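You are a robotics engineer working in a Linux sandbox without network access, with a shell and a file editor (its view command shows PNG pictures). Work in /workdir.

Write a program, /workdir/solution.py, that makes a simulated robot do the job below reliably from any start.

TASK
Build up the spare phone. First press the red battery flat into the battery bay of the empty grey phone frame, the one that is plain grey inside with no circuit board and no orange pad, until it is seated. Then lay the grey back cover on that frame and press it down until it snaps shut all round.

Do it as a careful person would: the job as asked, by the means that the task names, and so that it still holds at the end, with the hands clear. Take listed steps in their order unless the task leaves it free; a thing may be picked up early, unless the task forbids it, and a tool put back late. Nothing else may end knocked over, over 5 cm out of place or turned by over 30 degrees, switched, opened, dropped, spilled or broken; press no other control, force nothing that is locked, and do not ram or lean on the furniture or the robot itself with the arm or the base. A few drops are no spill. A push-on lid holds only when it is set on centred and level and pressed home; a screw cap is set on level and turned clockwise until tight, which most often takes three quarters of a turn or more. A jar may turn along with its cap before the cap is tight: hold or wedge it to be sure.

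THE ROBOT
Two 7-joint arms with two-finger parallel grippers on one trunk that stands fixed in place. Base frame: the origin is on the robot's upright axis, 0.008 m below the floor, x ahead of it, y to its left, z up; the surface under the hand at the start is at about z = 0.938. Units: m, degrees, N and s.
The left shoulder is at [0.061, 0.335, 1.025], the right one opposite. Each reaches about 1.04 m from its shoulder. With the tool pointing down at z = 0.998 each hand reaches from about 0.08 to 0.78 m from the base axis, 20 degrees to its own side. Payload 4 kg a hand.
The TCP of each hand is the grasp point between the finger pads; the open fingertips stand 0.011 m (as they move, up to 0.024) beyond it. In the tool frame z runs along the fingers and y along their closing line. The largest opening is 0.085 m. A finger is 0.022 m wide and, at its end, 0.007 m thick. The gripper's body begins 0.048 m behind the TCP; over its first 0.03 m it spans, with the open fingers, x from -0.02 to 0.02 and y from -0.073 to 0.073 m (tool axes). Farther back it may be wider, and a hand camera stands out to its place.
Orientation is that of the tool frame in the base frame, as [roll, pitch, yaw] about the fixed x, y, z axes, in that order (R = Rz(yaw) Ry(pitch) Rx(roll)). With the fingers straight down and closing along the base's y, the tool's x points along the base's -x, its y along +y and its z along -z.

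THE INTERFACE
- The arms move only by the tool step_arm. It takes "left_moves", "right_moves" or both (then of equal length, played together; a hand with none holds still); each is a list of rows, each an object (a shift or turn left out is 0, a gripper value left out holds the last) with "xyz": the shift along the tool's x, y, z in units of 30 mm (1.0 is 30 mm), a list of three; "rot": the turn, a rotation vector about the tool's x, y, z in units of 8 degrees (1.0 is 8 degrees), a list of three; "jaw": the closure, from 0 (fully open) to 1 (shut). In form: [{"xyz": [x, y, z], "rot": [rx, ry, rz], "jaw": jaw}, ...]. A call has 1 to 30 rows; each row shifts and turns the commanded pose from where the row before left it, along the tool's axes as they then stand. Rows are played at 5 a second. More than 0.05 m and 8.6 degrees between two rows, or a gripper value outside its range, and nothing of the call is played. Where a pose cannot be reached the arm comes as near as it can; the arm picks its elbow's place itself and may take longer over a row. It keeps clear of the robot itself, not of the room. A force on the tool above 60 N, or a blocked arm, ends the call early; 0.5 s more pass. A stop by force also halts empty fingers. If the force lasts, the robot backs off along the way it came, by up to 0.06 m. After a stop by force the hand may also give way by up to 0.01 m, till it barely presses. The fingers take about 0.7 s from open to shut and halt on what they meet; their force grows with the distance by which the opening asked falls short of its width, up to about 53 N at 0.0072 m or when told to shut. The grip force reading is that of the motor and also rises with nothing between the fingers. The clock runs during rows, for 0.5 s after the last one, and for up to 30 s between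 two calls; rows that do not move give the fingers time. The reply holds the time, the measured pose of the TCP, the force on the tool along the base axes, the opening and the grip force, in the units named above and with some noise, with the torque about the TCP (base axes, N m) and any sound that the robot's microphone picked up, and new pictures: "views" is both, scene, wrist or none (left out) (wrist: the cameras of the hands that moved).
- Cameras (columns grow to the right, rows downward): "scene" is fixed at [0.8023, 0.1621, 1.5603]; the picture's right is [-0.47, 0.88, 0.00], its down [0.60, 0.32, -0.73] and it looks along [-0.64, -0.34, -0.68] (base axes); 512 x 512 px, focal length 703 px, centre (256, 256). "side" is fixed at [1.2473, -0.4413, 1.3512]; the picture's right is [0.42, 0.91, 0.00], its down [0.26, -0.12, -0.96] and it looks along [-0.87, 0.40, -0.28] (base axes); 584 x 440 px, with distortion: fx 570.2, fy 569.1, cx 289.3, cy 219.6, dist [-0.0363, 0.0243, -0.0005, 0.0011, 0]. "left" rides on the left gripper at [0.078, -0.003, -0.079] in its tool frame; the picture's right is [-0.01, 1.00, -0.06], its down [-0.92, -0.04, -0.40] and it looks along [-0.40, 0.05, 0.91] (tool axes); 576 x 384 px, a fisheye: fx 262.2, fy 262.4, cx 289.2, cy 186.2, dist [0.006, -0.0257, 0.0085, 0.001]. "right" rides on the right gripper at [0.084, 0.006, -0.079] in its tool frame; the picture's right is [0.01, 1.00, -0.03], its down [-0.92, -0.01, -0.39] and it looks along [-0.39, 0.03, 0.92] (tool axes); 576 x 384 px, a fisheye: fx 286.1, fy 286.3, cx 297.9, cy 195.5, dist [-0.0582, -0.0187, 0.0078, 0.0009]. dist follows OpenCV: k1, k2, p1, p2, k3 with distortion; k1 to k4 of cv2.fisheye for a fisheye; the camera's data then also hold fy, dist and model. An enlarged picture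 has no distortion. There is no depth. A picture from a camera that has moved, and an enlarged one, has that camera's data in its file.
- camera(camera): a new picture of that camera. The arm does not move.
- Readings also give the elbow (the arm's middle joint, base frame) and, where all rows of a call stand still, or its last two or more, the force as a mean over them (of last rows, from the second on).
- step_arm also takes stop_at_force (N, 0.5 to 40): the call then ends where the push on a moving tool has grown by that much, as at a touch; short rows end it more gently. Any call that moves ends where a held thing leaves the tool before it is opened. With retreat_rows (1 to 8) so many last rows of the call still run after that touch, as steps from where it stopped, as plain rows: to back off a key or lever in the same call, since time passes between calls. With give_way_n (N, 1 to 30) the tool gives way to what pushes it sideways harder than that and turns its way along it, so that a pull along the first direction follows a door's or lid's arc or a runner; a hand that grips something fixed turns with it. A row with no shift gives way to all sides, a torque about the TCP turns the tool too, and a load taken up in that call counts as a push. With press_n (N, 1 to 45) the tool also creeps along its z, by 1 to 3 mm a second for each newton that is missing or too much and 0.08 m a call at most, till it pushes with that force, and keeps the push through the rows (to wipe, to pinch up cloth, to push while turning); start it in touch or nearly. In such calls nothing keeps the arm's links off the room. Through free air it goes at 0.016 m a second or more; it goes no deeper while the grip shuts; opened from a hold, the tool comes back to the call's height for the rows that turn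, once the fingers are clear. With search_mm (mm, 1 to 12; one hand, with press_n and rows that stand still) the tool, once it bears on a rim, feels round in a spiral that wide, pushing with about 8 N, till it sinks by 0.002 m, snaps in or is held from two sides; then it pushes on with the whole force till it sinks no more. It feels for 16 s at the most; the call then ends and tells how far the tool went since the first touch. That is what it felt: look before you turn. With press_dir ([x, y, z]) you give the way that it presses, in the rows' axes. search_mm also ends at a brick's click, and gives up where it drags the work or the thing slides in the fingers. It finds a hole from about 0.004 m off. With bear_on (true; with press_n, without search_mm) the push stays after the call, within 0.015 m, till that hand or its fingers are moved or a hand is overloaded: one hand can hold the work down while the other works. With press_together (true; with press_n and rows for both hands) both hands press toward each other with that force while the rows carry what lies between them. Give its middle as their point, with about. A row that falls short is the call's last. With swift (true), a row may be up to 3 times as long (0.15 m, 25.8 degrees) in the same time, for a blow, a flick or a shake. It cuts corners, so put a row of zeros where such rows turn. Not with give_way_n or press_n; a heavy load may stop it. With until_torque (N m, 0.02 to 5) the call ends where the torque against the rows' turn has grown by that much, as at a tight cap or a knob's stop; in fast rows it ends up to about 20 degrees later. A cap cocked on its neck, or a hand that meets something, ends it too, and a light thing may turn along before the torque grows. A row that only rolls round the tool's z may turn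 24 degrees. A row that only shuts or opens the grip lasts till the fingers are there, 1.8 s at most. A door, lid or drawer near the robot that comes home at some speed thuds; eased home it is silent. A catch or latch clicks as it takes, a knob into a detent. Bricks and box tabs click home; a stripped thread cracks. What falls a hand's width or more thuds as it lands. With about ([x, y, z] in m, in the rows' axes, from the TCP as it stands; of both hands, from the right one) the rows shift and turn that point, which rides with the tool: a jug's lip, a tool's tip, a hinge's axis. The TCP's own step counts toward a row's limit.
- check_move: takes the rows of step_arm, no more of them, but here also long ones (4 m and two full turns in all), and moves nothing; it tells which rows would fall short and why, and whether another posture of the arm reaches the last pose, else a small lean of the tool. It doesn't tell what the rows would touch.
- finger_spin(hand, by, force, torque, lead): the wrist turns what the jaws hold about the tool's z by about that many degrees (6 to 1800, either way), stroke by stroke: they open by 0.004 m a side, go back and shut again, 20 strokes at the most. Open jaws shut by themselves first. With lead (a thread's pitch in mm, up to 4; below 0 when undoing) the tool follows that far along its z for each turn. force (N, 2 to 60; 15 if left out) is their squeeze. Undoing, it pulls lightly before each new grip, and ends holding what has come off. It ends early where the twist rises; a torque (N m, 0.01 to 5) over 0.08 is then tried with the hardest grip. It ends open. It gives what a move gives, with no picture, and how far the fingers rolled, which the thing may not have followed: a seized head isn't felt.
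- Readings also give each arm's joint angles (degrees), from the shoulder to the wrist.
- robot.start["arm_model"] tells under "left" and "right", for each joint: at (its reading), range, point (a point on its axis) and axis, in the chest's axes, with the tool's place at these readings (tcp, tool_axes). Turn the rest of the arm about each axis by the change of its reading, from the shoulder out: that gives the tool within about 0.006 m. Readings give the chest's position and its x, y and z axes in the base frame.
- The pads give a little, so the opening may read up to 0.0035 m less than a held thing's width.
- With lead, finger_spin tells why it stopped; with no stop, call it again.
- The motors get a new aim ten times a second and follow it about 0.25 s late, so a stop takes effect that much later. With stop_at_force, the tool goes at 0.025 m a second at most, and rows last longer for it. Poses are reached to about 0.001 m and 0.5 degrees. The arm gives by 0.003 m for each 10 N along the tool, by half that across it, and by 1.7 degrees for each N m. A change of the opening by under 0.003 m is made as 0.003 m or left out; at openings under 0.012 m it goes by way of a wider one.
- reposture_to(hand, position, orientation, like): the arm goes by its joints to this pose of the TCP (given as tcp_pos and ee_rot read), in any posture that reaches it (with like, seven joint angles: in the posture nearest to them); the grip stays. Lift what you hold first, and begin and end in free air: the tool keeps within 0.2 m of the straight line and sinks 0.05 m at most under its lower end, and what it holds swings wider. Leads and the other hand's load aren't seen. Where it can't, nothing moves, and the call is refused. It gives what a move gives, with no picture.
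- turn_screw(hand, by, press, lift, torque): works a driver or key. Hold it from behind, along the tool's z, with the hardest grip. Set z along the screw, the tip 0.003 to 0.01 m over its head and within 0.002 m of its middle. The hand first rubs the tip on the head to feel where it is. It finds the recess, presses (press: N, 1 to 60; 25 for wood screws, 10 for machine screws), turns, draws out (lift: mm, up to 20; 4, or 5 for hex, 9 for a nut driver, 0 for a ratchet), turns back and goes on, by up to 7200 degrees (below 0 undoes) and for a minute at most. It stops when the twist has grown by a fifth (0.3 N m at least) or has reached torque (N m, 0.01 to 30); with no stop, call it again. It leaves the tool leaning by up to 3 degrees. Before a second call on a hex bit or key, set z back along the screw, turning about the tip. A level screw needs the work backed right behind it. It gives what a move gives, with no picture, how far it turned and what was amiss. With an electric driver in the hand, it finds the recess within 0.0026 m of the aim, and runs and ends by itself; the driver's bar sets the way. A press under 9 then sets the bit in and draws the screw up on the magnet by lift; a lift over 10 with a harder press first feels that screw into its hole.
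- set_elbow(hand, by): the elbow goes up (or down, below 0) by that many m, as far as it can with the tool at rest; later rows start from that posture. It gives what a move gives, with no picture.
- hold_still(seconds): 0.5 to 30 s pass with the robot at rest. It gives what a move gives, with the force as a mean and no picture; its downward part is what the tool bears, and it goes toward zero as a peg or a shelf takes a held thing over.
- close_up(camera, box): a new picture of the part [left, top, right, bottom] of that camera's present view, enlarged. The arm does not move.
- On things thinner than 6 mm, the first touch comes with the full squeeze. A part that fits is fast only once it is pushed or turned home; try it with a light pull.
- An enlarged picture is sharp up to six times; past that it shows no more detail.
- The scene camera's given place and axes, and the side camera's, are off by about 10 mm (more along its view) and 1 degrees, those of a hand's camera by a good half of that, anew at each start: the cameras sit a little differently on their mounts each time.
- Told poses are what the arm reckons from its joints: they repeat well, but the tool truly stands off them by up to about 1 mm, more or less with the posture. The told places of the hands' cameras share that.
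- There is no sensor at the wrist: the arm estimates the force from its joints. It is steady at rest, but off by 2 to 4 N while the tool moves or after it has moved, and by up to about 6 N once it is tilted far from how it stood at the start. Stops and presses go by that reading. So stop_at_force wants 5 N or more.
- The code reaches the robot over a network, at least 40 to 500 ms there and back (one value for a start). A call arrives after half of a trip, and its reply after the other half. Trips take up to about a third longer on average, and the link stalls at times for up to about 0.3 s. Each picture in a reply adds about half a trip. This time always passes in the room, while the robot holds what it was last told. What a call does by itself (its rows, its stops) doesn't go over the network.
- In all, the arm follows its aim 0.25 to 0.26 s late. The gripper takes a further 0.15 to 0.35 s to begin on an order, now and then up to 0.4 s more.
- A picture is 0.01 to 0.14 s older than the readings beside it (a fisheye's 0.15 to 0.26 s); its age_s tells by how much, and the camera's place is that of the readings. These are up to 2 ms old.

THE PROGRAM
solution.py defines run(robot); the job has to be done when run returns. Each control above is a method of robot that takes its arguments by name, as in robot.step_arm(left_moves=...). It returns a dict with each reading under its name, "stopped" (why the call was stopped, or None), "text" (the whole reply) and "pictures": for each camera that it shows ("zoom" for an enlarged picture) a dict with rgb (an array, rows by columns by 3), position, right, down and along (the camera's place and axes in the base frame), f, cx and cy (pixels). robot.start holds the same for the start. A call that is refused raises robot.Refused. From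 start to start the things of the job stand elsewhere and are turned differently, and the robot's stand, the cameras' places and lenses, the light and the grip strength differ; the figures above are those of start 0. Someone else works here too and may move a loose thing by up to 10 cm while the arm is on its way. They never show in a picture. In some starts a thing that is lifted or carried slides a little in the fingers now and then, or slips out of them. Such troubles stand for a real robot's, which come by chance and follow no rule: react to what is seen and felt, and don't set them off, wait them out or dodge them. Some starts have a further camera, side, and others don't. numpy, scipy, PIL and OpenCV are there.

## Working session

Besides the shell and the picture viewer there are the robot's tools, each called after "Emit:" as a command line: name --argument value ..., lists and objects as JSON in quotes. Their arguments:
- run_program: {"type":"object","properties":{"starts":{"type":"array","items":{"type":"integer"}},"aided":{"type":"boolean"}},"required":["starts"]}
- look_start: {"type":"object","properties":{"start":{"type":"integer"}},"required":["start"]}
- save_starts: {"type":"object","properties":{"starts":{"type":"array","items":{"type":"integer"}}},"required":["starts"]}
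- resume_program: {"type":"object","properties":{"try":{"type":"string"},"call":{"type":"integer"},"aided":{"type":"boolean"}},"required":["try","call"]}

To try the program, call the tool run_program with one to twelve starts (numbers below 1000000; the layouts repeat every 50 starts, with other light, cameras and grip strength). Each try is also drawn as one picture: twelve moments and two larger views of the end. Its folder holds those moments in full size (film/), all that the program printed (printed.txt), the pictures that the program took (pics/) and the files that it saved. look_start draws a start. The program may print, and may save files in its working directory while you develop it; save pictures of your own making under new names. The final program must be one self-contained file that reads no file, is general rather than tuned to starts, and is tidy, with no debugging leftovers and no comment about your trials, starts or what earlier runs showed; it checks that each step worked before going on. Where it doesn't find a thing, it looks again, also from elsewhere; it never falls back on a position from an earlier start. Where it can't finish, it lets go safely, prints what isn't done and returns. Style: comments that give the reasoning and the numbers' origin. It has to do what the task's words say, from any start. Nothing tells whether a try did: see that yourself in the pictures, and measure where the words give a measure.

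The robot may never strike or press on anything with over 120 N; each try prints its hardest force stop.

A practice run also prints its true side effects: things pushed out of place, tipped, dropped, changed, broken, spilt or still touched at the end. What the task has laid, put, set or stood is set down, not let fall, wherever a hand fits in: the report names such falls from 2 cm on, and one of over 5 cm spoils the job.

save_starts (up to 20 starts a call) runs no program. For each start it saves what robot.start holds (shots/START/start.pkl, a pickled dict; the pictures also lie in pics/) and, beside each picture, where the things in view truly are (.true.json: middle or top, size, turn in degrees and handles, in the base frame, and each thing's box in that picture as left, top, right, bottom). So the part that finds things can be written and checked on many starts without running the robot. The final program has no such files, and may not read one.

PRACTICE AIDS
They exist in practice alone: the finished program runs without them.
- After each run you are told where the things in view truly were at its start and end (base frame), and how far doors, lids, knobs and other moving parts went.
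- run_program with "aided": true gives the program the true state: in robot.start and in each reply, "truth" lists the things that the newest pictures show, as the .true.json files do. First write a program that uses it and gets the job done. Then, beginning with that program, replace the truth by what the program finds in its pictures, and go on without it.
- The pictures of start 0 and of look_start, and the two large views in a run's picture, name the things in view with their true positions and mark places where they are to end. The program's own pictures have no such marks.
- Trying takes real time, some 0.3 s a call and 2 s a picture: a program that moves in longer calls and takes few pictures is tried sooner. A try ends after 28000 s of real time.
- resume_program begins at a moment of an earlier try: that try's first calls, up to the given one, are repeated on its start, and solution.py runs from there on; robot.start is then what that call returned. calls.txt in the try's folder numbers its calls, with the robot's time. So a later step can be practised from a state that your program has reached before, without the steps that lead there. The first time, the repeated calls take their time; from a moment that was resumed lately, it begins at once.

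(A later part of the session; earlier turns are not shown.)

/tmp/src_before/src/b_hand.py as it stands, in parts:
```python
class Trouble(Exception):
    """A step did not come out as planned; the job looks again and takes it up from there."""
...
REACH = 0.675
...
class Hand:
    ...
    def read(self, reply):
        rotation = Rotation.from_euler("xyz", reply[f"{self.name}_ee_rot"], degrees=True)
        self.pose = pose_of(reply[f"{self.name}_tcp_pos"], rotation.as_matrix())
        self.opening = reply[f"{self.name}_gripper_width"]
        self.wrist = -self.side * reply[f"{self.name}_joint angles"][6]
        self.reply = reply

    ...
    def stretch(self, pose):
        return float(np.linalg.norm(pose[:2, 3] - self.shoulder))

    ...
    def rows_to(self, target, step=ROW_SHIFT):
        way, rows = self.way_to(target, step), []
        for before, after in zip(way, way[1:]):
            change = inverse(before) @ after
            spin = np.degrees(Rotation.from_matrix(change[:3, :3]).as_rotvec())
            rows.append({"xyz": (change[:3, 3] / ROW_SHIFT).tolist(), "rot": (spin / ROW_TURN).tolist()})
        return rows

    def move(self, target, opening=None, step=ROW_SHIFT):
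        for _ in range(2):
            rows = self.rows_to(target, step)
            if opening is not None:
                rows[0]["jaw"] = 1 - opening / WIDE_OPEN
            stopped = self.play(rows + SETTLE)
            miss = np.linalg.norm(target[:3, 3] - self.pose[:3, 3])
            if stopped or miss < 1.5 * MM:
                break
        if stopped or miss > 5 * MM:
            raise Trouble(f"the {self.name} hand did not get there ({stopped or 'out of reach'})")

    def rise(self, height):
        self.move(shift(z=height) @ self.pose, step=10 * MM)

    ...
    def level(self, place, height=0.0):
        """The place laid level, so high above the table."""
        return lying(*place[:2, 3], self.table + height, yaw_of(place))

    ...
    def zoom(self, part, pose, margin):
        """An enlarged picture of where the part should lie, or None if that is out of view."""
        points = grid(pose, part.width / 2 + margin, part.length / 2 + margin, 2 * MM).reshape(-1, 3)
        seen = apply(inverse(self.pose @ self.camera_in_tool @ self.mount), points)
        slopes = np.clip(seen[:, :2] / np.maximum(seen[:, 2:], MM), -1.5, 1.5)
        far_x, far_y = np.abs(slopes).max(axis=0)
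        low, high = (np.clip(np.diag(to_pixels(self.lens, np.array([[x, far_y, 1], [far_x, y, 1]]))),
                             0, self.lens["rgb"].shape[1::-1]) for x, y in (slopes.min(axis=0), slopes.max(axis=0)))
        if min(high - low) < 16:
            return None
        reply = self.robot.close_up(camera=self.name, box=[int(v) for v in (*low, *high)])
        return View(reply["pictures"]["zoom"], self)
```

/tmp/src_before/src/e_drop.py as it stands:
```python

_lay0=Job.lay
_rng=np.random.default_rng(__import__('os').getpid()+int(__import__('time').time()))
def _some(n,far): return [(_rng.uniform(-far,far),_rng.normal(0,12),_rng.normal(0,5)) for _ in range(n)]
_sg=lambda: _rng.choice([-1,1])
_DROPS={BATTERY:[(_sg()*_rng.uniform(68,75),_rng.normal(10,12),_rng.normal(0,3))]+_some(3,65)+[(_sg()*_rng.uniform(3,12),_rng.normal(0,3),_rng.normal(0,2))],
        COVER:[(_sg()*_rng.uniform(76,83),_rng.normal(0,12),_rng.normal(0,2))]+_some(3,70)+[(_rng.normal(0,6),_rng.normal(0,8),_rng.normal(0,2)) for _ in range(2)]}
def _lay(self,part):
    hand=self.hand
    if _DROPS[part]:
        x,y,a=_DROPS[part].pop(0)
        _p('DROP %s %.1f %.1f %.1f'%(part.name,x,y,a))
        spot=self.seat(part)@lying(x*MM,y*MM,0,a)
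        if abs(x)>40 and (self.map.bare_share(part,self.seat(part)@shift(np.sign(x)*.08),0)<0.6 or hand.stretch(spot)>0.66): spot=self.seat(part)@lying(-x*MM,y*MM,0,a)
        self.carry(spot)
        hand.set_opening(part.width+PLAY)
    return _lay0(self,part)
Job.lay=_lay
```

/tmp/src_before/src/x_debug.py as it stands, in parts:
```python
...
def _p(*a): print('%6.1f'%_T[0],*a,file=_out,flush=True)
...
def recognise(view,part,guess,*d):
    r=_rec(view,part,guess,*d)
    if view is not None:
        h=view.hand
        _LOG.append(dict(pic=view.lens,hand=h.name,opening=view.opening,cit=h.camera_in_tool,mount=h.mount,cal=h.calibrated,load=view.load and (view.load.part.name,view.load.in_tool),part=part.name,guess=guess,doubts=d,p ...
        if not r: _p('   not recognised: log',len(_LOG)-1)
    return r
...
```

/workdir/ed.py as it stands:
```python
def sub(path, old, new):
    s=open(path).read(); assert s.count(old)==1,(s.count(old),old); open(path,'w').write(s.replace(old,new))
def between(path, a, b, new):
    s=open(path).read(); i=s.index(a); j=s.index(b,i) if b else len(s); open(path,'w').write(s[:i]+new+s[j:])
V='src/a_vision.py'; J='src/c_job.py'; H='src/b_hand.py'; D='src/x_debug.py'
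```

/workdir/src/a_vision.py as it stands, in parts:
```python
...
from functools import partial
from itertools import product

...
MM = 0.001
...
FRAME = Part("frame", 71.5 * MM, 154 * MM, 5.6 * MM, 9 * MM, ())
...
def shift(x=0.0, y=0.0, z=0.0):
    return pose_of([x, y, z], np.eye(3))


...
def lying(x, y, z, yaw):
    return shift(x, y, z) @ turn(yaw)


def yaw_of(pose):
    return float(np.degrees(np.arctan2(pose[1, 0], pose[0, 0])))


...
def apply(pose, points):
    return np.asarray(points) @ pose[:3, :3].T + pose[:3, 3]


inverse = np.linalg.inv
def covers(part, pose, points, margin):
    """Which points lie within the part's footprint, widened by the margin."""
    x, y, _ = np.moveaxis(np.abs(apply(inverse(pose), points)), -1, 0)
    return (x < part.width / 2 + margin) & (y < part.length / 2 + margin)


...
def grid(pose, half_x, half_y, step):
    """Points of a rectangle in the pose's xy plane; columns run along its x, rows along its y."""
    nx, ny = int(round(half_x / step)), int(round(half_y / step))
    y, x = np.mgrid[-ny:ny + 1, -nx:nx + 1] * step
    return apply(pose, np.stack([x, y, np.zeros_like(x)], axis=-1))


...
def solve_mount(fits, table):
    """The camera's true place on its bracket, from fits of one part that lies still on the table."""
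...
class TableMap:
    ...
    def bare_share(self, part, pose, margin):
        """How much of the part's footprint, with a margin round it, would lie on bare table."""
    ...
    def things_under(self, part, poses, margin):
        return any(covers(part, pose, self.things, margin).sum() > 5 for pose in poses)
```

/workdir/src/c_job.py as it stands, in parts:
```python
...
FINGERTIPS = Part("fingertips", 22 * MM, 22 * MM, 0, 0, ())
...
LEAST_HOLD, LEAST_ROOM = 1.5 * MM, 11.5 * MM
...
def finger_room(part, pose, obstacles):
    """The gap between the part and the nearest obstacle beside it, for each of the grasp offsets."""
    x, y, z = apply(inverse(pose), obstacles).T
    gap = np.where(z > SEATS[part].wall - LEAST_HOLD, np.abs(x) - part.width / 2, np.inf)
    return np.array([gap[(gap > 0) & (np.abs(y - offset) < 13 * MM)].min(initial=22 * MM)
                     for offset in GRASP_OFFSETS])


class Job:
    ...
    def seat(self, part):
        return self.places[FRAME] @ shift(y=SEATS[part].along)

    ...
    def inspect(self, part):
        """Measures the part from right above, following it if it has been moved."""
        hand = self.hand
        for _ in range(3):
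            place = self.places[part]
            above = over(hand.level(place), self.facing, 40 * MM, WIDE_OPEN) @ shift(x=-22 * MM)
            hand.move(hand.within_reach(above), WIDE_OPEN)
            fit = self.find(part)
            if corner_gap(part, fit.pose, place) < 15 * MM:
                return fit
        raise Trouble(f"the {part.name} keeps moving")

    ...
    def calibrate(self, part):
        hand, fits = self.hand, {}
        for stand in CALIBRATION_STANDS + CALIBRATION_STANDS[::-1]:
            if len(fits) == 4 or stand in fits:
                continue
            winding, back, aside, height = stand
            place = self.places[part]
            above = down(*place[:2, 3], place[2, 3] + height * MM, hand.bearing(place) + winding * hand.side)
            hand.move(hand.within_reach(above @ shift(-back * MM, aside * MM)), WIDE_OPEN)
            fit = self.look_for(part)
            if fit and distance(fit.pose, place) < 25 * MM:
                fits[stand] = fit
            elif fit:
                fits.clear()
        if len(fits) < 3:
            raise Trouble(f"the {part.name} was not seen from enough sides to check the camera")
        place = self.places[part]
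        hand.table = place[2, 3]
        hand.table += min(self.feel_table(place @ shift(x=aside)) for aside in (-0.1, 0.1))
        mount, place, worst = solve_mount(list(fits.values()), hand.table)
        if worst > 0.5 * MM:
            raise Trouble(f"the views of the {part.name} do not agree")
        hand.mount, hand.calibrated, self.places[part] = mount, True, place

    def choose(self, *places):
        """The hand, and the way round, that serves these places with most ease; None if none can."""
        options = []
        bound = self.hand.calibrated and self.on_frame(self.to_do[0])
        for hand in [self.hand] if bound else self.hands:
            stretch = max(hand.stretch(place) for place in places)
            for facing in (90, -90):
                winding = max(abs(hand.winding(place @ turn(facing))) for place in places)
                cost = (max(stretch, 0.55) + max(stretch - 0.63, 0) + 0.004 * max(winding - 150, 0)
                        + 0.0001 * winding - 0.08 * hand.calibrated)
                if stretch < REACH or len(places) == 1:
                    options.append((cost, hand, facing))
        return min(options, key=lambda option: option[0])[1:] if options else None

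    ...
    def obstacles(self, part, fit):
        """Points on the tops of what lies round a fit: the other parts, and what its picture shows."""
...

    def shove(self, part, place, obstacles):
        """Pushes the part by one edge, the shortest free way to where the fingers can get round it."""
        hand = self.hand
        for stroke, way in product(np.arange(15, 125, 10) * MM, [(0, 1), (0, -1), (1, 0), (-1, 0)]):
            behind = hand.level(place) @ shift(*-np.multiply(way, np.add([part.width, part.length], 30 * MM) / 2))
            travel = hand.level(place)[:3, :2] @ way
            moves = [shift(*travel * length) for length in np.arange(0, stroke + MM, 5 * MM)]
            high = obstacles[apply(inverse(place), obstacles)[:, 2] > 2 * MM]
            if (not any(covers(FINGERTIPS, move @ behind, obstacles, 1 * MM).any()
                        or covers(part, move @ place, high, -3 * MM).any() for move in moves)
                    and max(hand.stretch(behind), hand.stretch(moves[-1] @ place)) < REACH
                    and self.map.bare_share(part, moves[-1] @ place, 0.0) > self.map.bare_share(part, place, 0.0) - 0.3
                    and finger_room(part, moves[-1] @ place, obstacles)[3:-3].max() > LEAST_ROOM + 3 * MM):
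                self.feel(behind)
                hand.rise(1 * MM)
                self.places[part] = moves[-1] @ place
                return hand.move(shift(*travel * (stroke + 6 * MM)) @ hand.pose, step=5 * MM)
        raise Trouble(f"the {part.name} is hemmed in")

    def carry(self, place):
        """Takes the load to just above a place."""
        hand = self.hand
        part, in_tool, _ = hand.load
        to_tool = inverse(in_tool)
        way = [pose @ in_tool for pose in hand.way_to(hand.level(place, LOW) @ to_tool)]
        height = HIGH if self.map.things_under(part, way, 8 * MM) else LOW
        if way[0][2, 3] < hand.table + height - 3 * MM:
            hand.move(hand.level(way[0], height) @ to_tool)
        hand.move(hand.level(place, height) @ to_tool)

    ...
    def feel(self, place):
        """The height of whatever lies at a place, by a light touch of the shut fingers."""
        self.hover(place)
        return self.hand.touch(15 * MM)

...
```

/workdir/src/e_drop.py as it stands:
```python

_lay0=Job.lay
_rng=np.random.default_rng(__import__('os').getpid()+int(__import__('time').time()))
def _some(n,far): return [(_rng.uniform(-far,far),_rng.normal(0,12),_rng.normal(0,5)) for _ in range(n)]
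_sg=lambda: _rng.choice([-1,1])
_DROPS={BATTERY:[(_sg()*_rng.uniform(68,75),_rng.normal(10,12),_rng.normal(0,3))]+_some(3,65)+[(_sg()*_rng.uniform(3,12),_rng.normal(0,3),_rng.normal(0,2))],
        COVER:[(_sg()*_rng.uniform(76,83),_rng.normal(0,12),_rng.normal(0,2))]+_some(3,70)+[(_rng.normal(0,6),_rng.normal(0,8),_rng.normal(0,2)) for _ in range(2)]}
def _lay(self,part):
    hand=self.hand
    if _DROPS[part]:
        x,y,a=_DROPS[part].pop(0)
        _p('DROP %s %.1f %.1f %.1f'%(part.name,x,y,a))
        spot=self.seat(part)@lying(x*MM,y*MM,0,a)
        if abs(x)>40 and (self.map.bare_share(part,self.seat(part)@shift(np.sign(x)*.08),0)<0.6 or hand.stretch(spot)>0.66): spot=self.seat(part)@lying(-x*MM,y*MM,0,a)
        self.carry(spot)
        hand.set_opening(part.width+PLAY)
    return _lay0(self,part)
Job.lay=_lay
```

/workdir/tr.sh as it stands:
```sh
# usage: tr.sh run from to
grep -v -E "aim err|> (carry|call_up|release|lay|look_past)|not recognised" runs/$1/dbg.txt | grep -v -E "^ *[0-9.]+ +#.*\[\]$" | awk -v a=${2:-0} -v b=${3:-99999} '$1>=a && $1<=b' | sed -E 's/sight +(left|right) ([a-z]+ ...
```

View /tmp/m.png

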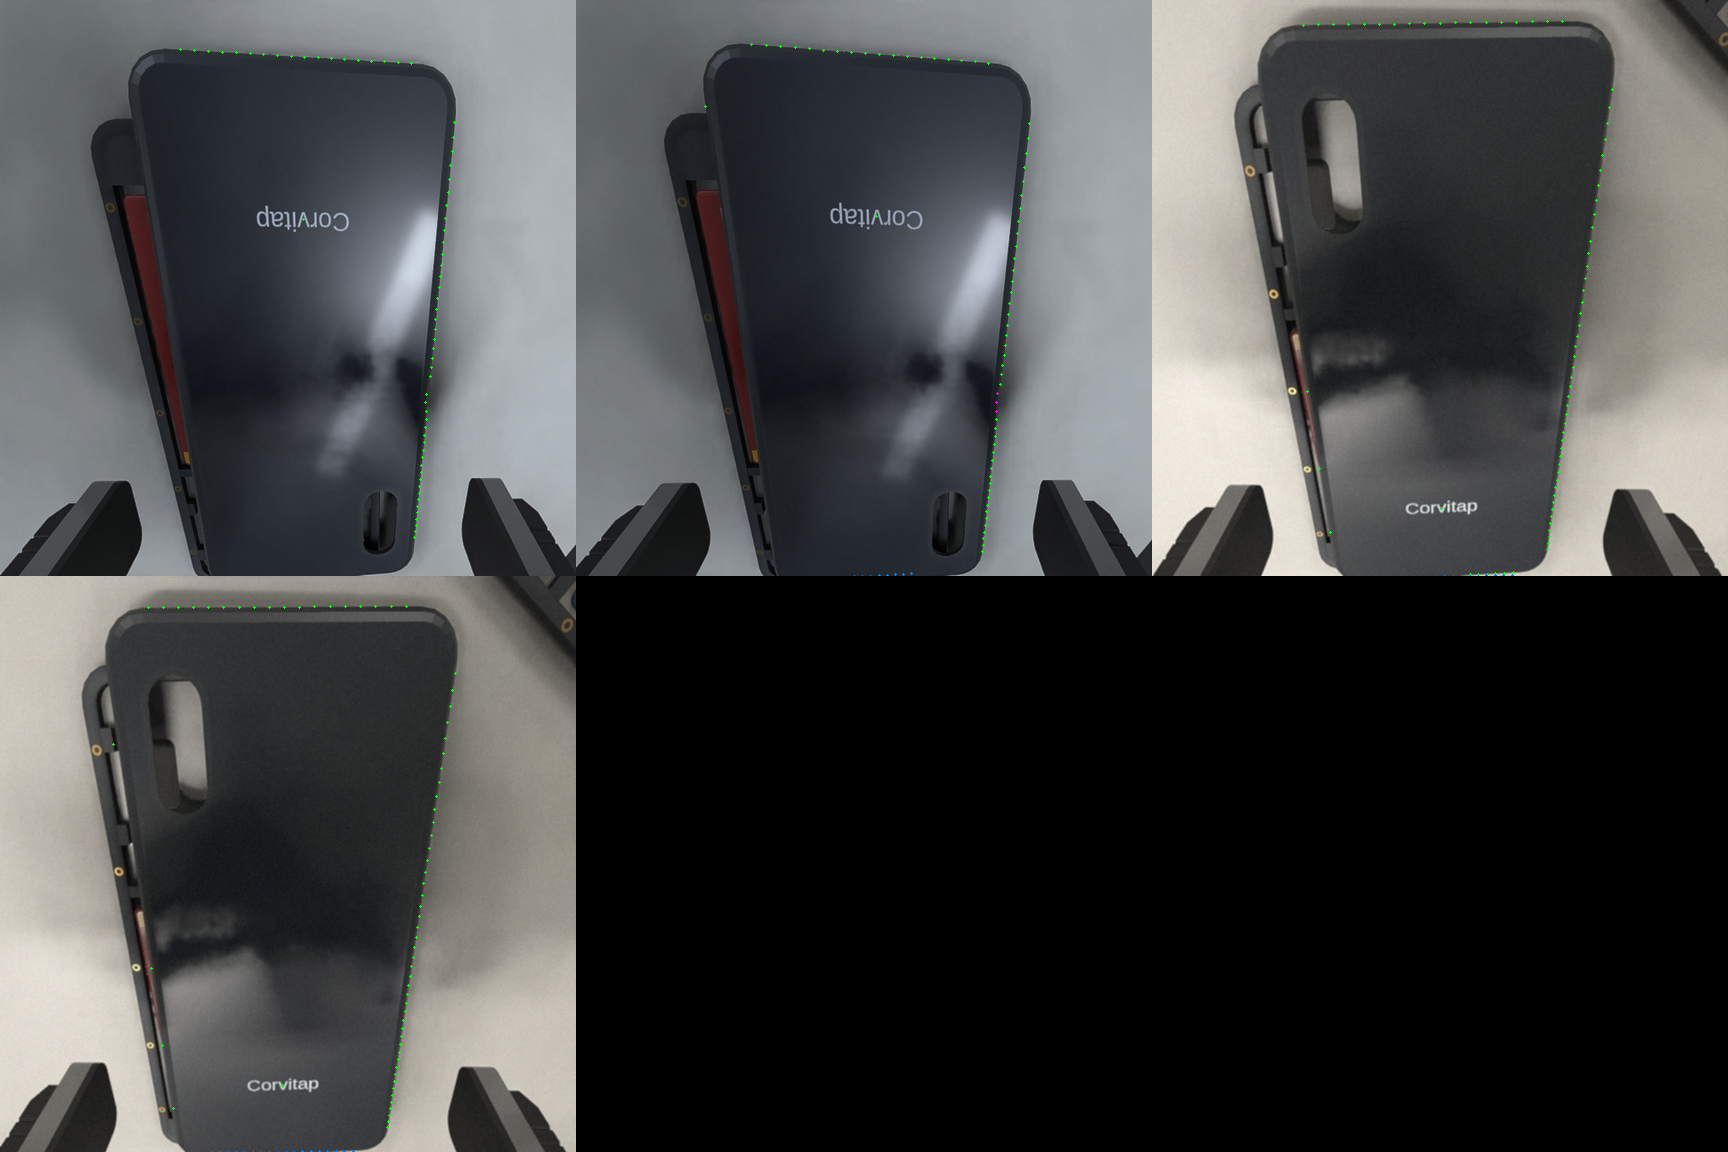

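```bash
cd /workdir && python3 - <<'E'
exec(open('ed.py').read())
# zoom box
sub(H,'''        points = grid(pose, part.width / 2 + margin, part.length / 2 + margin, 2 * MM).reshape(-1, 3)
''','''        points = np.reshape([grid(pose @ shift(z=z), part.width / 2 + margin, part.length / 2 + margin, 2 * MM)
                             for z in (0, FRAME.height + part.height)], (-1, 3))
''')
# spurious stop
sub(H,'''        for _ in range(2):
            rows = self.rows_to(target, step)''','''        for _ in range(3):
            rows = self.rows_to(target, step)''')
sub(H,'''            if stopped or miss < 1.5 * MM:
                break
''','''            if "left the tool" in str(stopped):
                stopped = None
            elif stopped or miss < 1.5 * MM:
                break
''')
# hysteresis
sub(J,"+ 0.0001 * winding - 0.08 * hand.calibrated)","+ 0.0001 * winding - hand.calibrated * (0.1 if hand is self.hand else 0.08))")
# calibration
sub(J,"if len(fits) == 4 or stand in fits:","if len(fits) == 5 or stand in fits:")
sub(J,"if len(fits) < 3:","if len(fits) < 4:")
sub(J,'''        mount, place, worst = solve_mount(list(fits.values()), hand.table)
        if worst > 0.5 * MM:
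''','''        mount, place, worst = solve_mount(list(fits.values()), hand.table)
        if worst > 0.2 * MM:
            mount, place, worst = min((solve_mount(rest, hand.table)
                                       for rest in combinations(fits.values(), len(fits) - 1)),
                                      key=lambda solution: solution[2])
        if worst > 0.3 * MM:
''')
sub(V,"from itertools import product","from itertools import combinations")
between(J,"    def shove(","    def carry(",'''    def shove(self, part, place, obstacles):
        """Pushes the part by one edge, the shortest free way to where the fingers can get round it."""
        hand, options = self.hand, []
        high = obstacles[(apply(inverse(place), obstacles)[:, 2] > 2 * MM) & ~covers(part, place, obstacles, 0.0)]
        least_bare = self.map.bare_share(part, place, 0.0) - 0.3
        for way in [(0, 1), (0, -1), (1, 0), (-1, 0)]:
            behind = hand.level(place) @ shift(*-np.multiply(way, np.add([part.width, part.length], 30 * MM) / 2))
            travel = hand.level(place)[:3, :2] @ way
            for stroke in np.arange(0, 125, 5) * MM:
                finger, goal = shift(*travel * stroke) @ behind, shift(*travel * stroke) @ place
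                if (covers(FINGERTIPS, finger, obstacles, 1 * MM).any() or covers(part, goal, high, -8 * MM).any()
                        or max(hand.stretch(finger), hand.stretch(goal)) > REACH
                        or self.map.bare_share(part, goal, 0.0) < least_bare):
                    break
                roomy = finger_room(part, goal, obstacles)[1:-1].max() > LEAST_ROOM + 3 * MM
                if stroke > 12 * MM:
                    options.append((stroke if roomy else 1 + abs(stroke - 30 * MM), behind, goal,
                                    travel * (stroke + 6 * MM)))
        if not options:
            raise Trouble(f"the {part.name} is hemmed in")
        _, behind, goal, travel = min(options, key=lambda option: option[0])
        self.feel(behind)
        hand.rise(1 * MM)
        self.places[part] = goal
        hand.move(shift(*travel) @ hand.pose, step=5 * MM)

''')
E
sh tr.sh 023_start11 | grep -n -B12 -A3 "hemmed" | head -60; sh tr.sh 023_start9 | grep -A8 "DROP" | head -40
```

```text
17-  55.5 > pick  battery Fit(1.00 [430.36 71.61 931.08 y122.33 t0.06])
18-  58.1 see left battery -> Fit(1.00 [415.71 214.12 931.16 y92.56 t0.10])
19-  65.9 touch 0.23
20-  70.8 DROP battery -70.5 3.1 -1.6
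21-  76.7 PRINT Looking again: the battery slipped out of the fingers.
22-  81.4 see left battery -> Fit(1.00 [482.48 20.96 931.30 y119.88 t0.05])
23-  83.4 see left frame -> Fit(1.00 [430.59 71.66 930.90 y122.30 t0.05])
24-  83.4 > pick  battery Fit(1.00 [430.59 71.66 930.90 y122.30 t0.05])
25-  85.3 see left battery -> Fit(1.00 [482.23 21.10 931.27 y119.88 t0.08])
26-  85.3 room [5 4 4 4 4 4 4 4 4 3 3 3 3 3 3 3 2 1 0 0 0]
27-  92.0 touch 5.73
28-  92.0 > shove battery [482.23 21.10 931.00 y119.88 t0.00] rel [-70.33 -16.62 0.10 y-2.42 t0.05]
29:  92.0 PRINT Looking again: the battery is hemmed in.
30-  92.0 > survey 
31- 104.9 see left frame -> None
32- 104.9 see left frame -> Fit(1.00 [430.28 72.08 930.73 y122.26 t0.09])
33- 104.9 see left battery -> Fit(1.00 [482.11 21.06 930.64 y119.96 t1.03])
34- 104.9 see right cover -> Fit(1.00 [449.93 -103.58 944.31 y-175.76 t1.16])
35- 118.3 see left frame -> Fit(1.00 [430.50 71.68 931.02 y122.26 t0.07])
36- 118.3 > pick  battery Fit(1.00 [430.50 71.68 931.02 y122.26 t0.07])
37- 120.2 see left battery -> Fit(1.00 [482.34 20.86 931.11 y119.86 t0.07])
38- 120.2 room [5 5 5 5 4 4 4 4 4 4 4 4 3 3 3 3 2 1 0 0 0]
39- 127.1 touch 5.53
40- 127.1 > shove battery [482.34 20.86 931.00 y119.86 t0.00] rel [-70.65 -16.71 -0.06 y-2.40 t0.07]
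41: 127.1 PRINT Looking again: the battery is hemmed in.
42- 127.1 > survey 
43- 138.8 see left frame -> None
44- 138.8 see left frame -> Fit(1.00 [430.29 72.22 930.83 y122.30 t0.07])
45- 138.8 see left battery -> Fit(1.00 [482.27 20.97 930.49 y119.96 t1.01])
46- 138.8 see right cover -> Fit(1.00 [449.96 -103.44 944.52 y-175.75 t1.16])
47- 150.8 see left frame -> Fit(1.00 [430.30 71.88 931.01 y122.28 t0.14])
48- 150.8 > pick  battery Fit(1.00 [430.30 71.88 931.01 y122.28 t0.14])
49- 152.8 see left battery -> Fit(1.00 [482.39 20.84 931.09 y119.89 t0.08])
50- 152.8 room [5 5 5 5 5 5 4 4 4 4 4 4 4 4 3 3 2 1 0 0 0]
51- 159.6 touch 5.73
52- 159.6 > shove battery [482.39 20.84 931.00 y119.89 t0.00] rel [-70.97 -16.80 -0.13 y-2.38 t0.14]
53: 159.6 PRINT Looking again: the battery is hemmed in.
54- 159.6 > survey 
55- 171.2 see left frame -> None
56- 171.2 see left frame -> Fit(1.00 [430.18 72.00 930.78 y122.27 t0.11])
57- 171.2 see left battery -> Fit(1.00 [482.19 20.64 930.25 y119.95 t0.97])
58- 171.2 see right cover -> Fit(1.00 [449.94 -103.36 944.26 y-175.77 t1.16])
59- 184.5 see left frame -> Fit(1.00 [430.33 71.71 931.05 y122.28 t0.10])
60- 184.5 > pick  battery Fit(1.00 [430.33 71.71 931.05 y122.28 t0.10])
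61- 186.5 see left battery -> Fit(1.00 [482.08 20.66 931.22 y119.88 t0.08])
62- 186.5 room [5 5 5 5 5 4 4 4 4 4 4 4 4 3 3 3 2 0 0 0 0]
63- 193.2 touch 5.63
64- 193.2 > shove battery [482.08 20.66 931.00 y119.88 t0.00] rel [-70.80 -16.48 -0.14 y-2.40 t0.10]
65: 193.2 PRINT Looking again: the battery is hemmed in.
66- 193.2 > survey 
67- 206.1 see left frame -> None
68- 206.1 see left frame -> Fit(1.00 [430.16 71.92 930.84 y122.26 t0.23])
--
74- 225.3 see left frame -> Fit(1.00 [430.25 71.91 930.89 y122.31 t0.05])
75- 225.3 free_place  fingertips [483.69 -12.62 930.97 y122.31 t0.05] 22.00 (left) -> [531.69 -60.62 930.89 y122.31 t0.00]
76- 234.3 touch 0.11
77- 236.4 free_place  fingertips [376.81 156.43 930.81 y122.31 t0.05] 22.00 (left) -> [376.81 156.43 930.89 y122.31 t0.00]
78- 245.6 touch 0.31
79- 247.7 mount [-7.2   2.57 10.38] [-0.62  0.09 -0.24] ([430.36 71.69 931.00 y122.26 t0.00] 0.05)
80- 250.4 see left frame -> Fit(1.00 [430.26 71.43 931.00 y122.28 t0.10])
  77.4 DROP battery -69.2 5.3 -0.9
  80.5    #38 step_arm  [0.4154, 0.045, 0.9721] [0.0, -1.6, 0.3] 0.0561 [38.9, 23.7, 0.6, 90.3, -0.4, 66.1, 91.3] ['stopped in row 5 (left hand): the held thing left the 
  80.5 PRINT Looking again: the battery slipped out of the fingers.
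  86.3 see left battery -> None
  86.3 see left battery -> Fit(0.93 [426.97 90.57 926.20 y125.18 t0.06])
  89.4 see left battery -> Fit(1.00 [426.77 90.44 925.74 y125.18 t0.44])
  92.7 see left frame -> Fit(1.00 [410.73 -136.57 926.23 y-172.02 t0.09])
  92.7 > pick  battery Fit(1.00 [410.73 -136.57 926.23 y-172.02 t0.09])
  96.0 see left battery -> Fit(1.00 [426.89 90.35 925.79 y125.19 t0.43])
--
 109.2 DROP battery -58.5 -9.4 0.5
 115.6    #59 step_arm  [0.349, -0.1159, 0.9713] [0.6, 0.4, -0.6] 0.0679 [62.0, 33.6, 9.0, 74.0, -5.1, 73.0, 28.5] ['heard: thud, thud']
 115.6 PRINT Looking again: the battery slipped out of the fingers.
 121.0 see left battery -> None
 121.0 PRINT Looking again: the battery is no longer where it was.
 121.0 > survey 
 129.0 see left frame -> None
 129.0 see left frame -> Fit(1.00 [411.95 -136.46 925.70 y-171.96 t0.11])
 129.0 see left battery -> None
```

```bash
cd /workdir && python3 - <<'E'
exec(open('ed.py').read())
sub('src/e_drop.py','''        if abs(x)>40 and (self.map.bare_share(part,self.seat(part)@shift(np.sign(x)*.08),0)<0.6 or hand.stretch(spot)>0.66): spot=self.seat(part)@lying(-x*MM,y*MM,0,a)
''','''        ok=lambda s: s[0,3]>min(0.40,self.seat(part)[0,3]-0.012) and hand.stretch(s)<0.665 and not self.map.things_under(part,[s],0.0)
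        if not ok(spot): spot=self.seat(part)@lying(-x*MM,y*MM,0,a)
        if not ok(spot): spot=self.seat(part)@lying(x*MM/8,y*MM/3,0,a)
''')
sub(D,"        if not r: _p(","""        dd=inverse(h.pose)@view.tool
        if np.linalg.norm(dd[:3,3])>0.35e-3 or abs(yaw_of(dd))>0.15: _p('   MOVING',dd[:3,3]*1e3,'%.2f'%yaw_of(dd))
        if not r: _p(""")
E
sh build.sh src/e_drop.py src/x_debug.py
```

```text
(no output)
```

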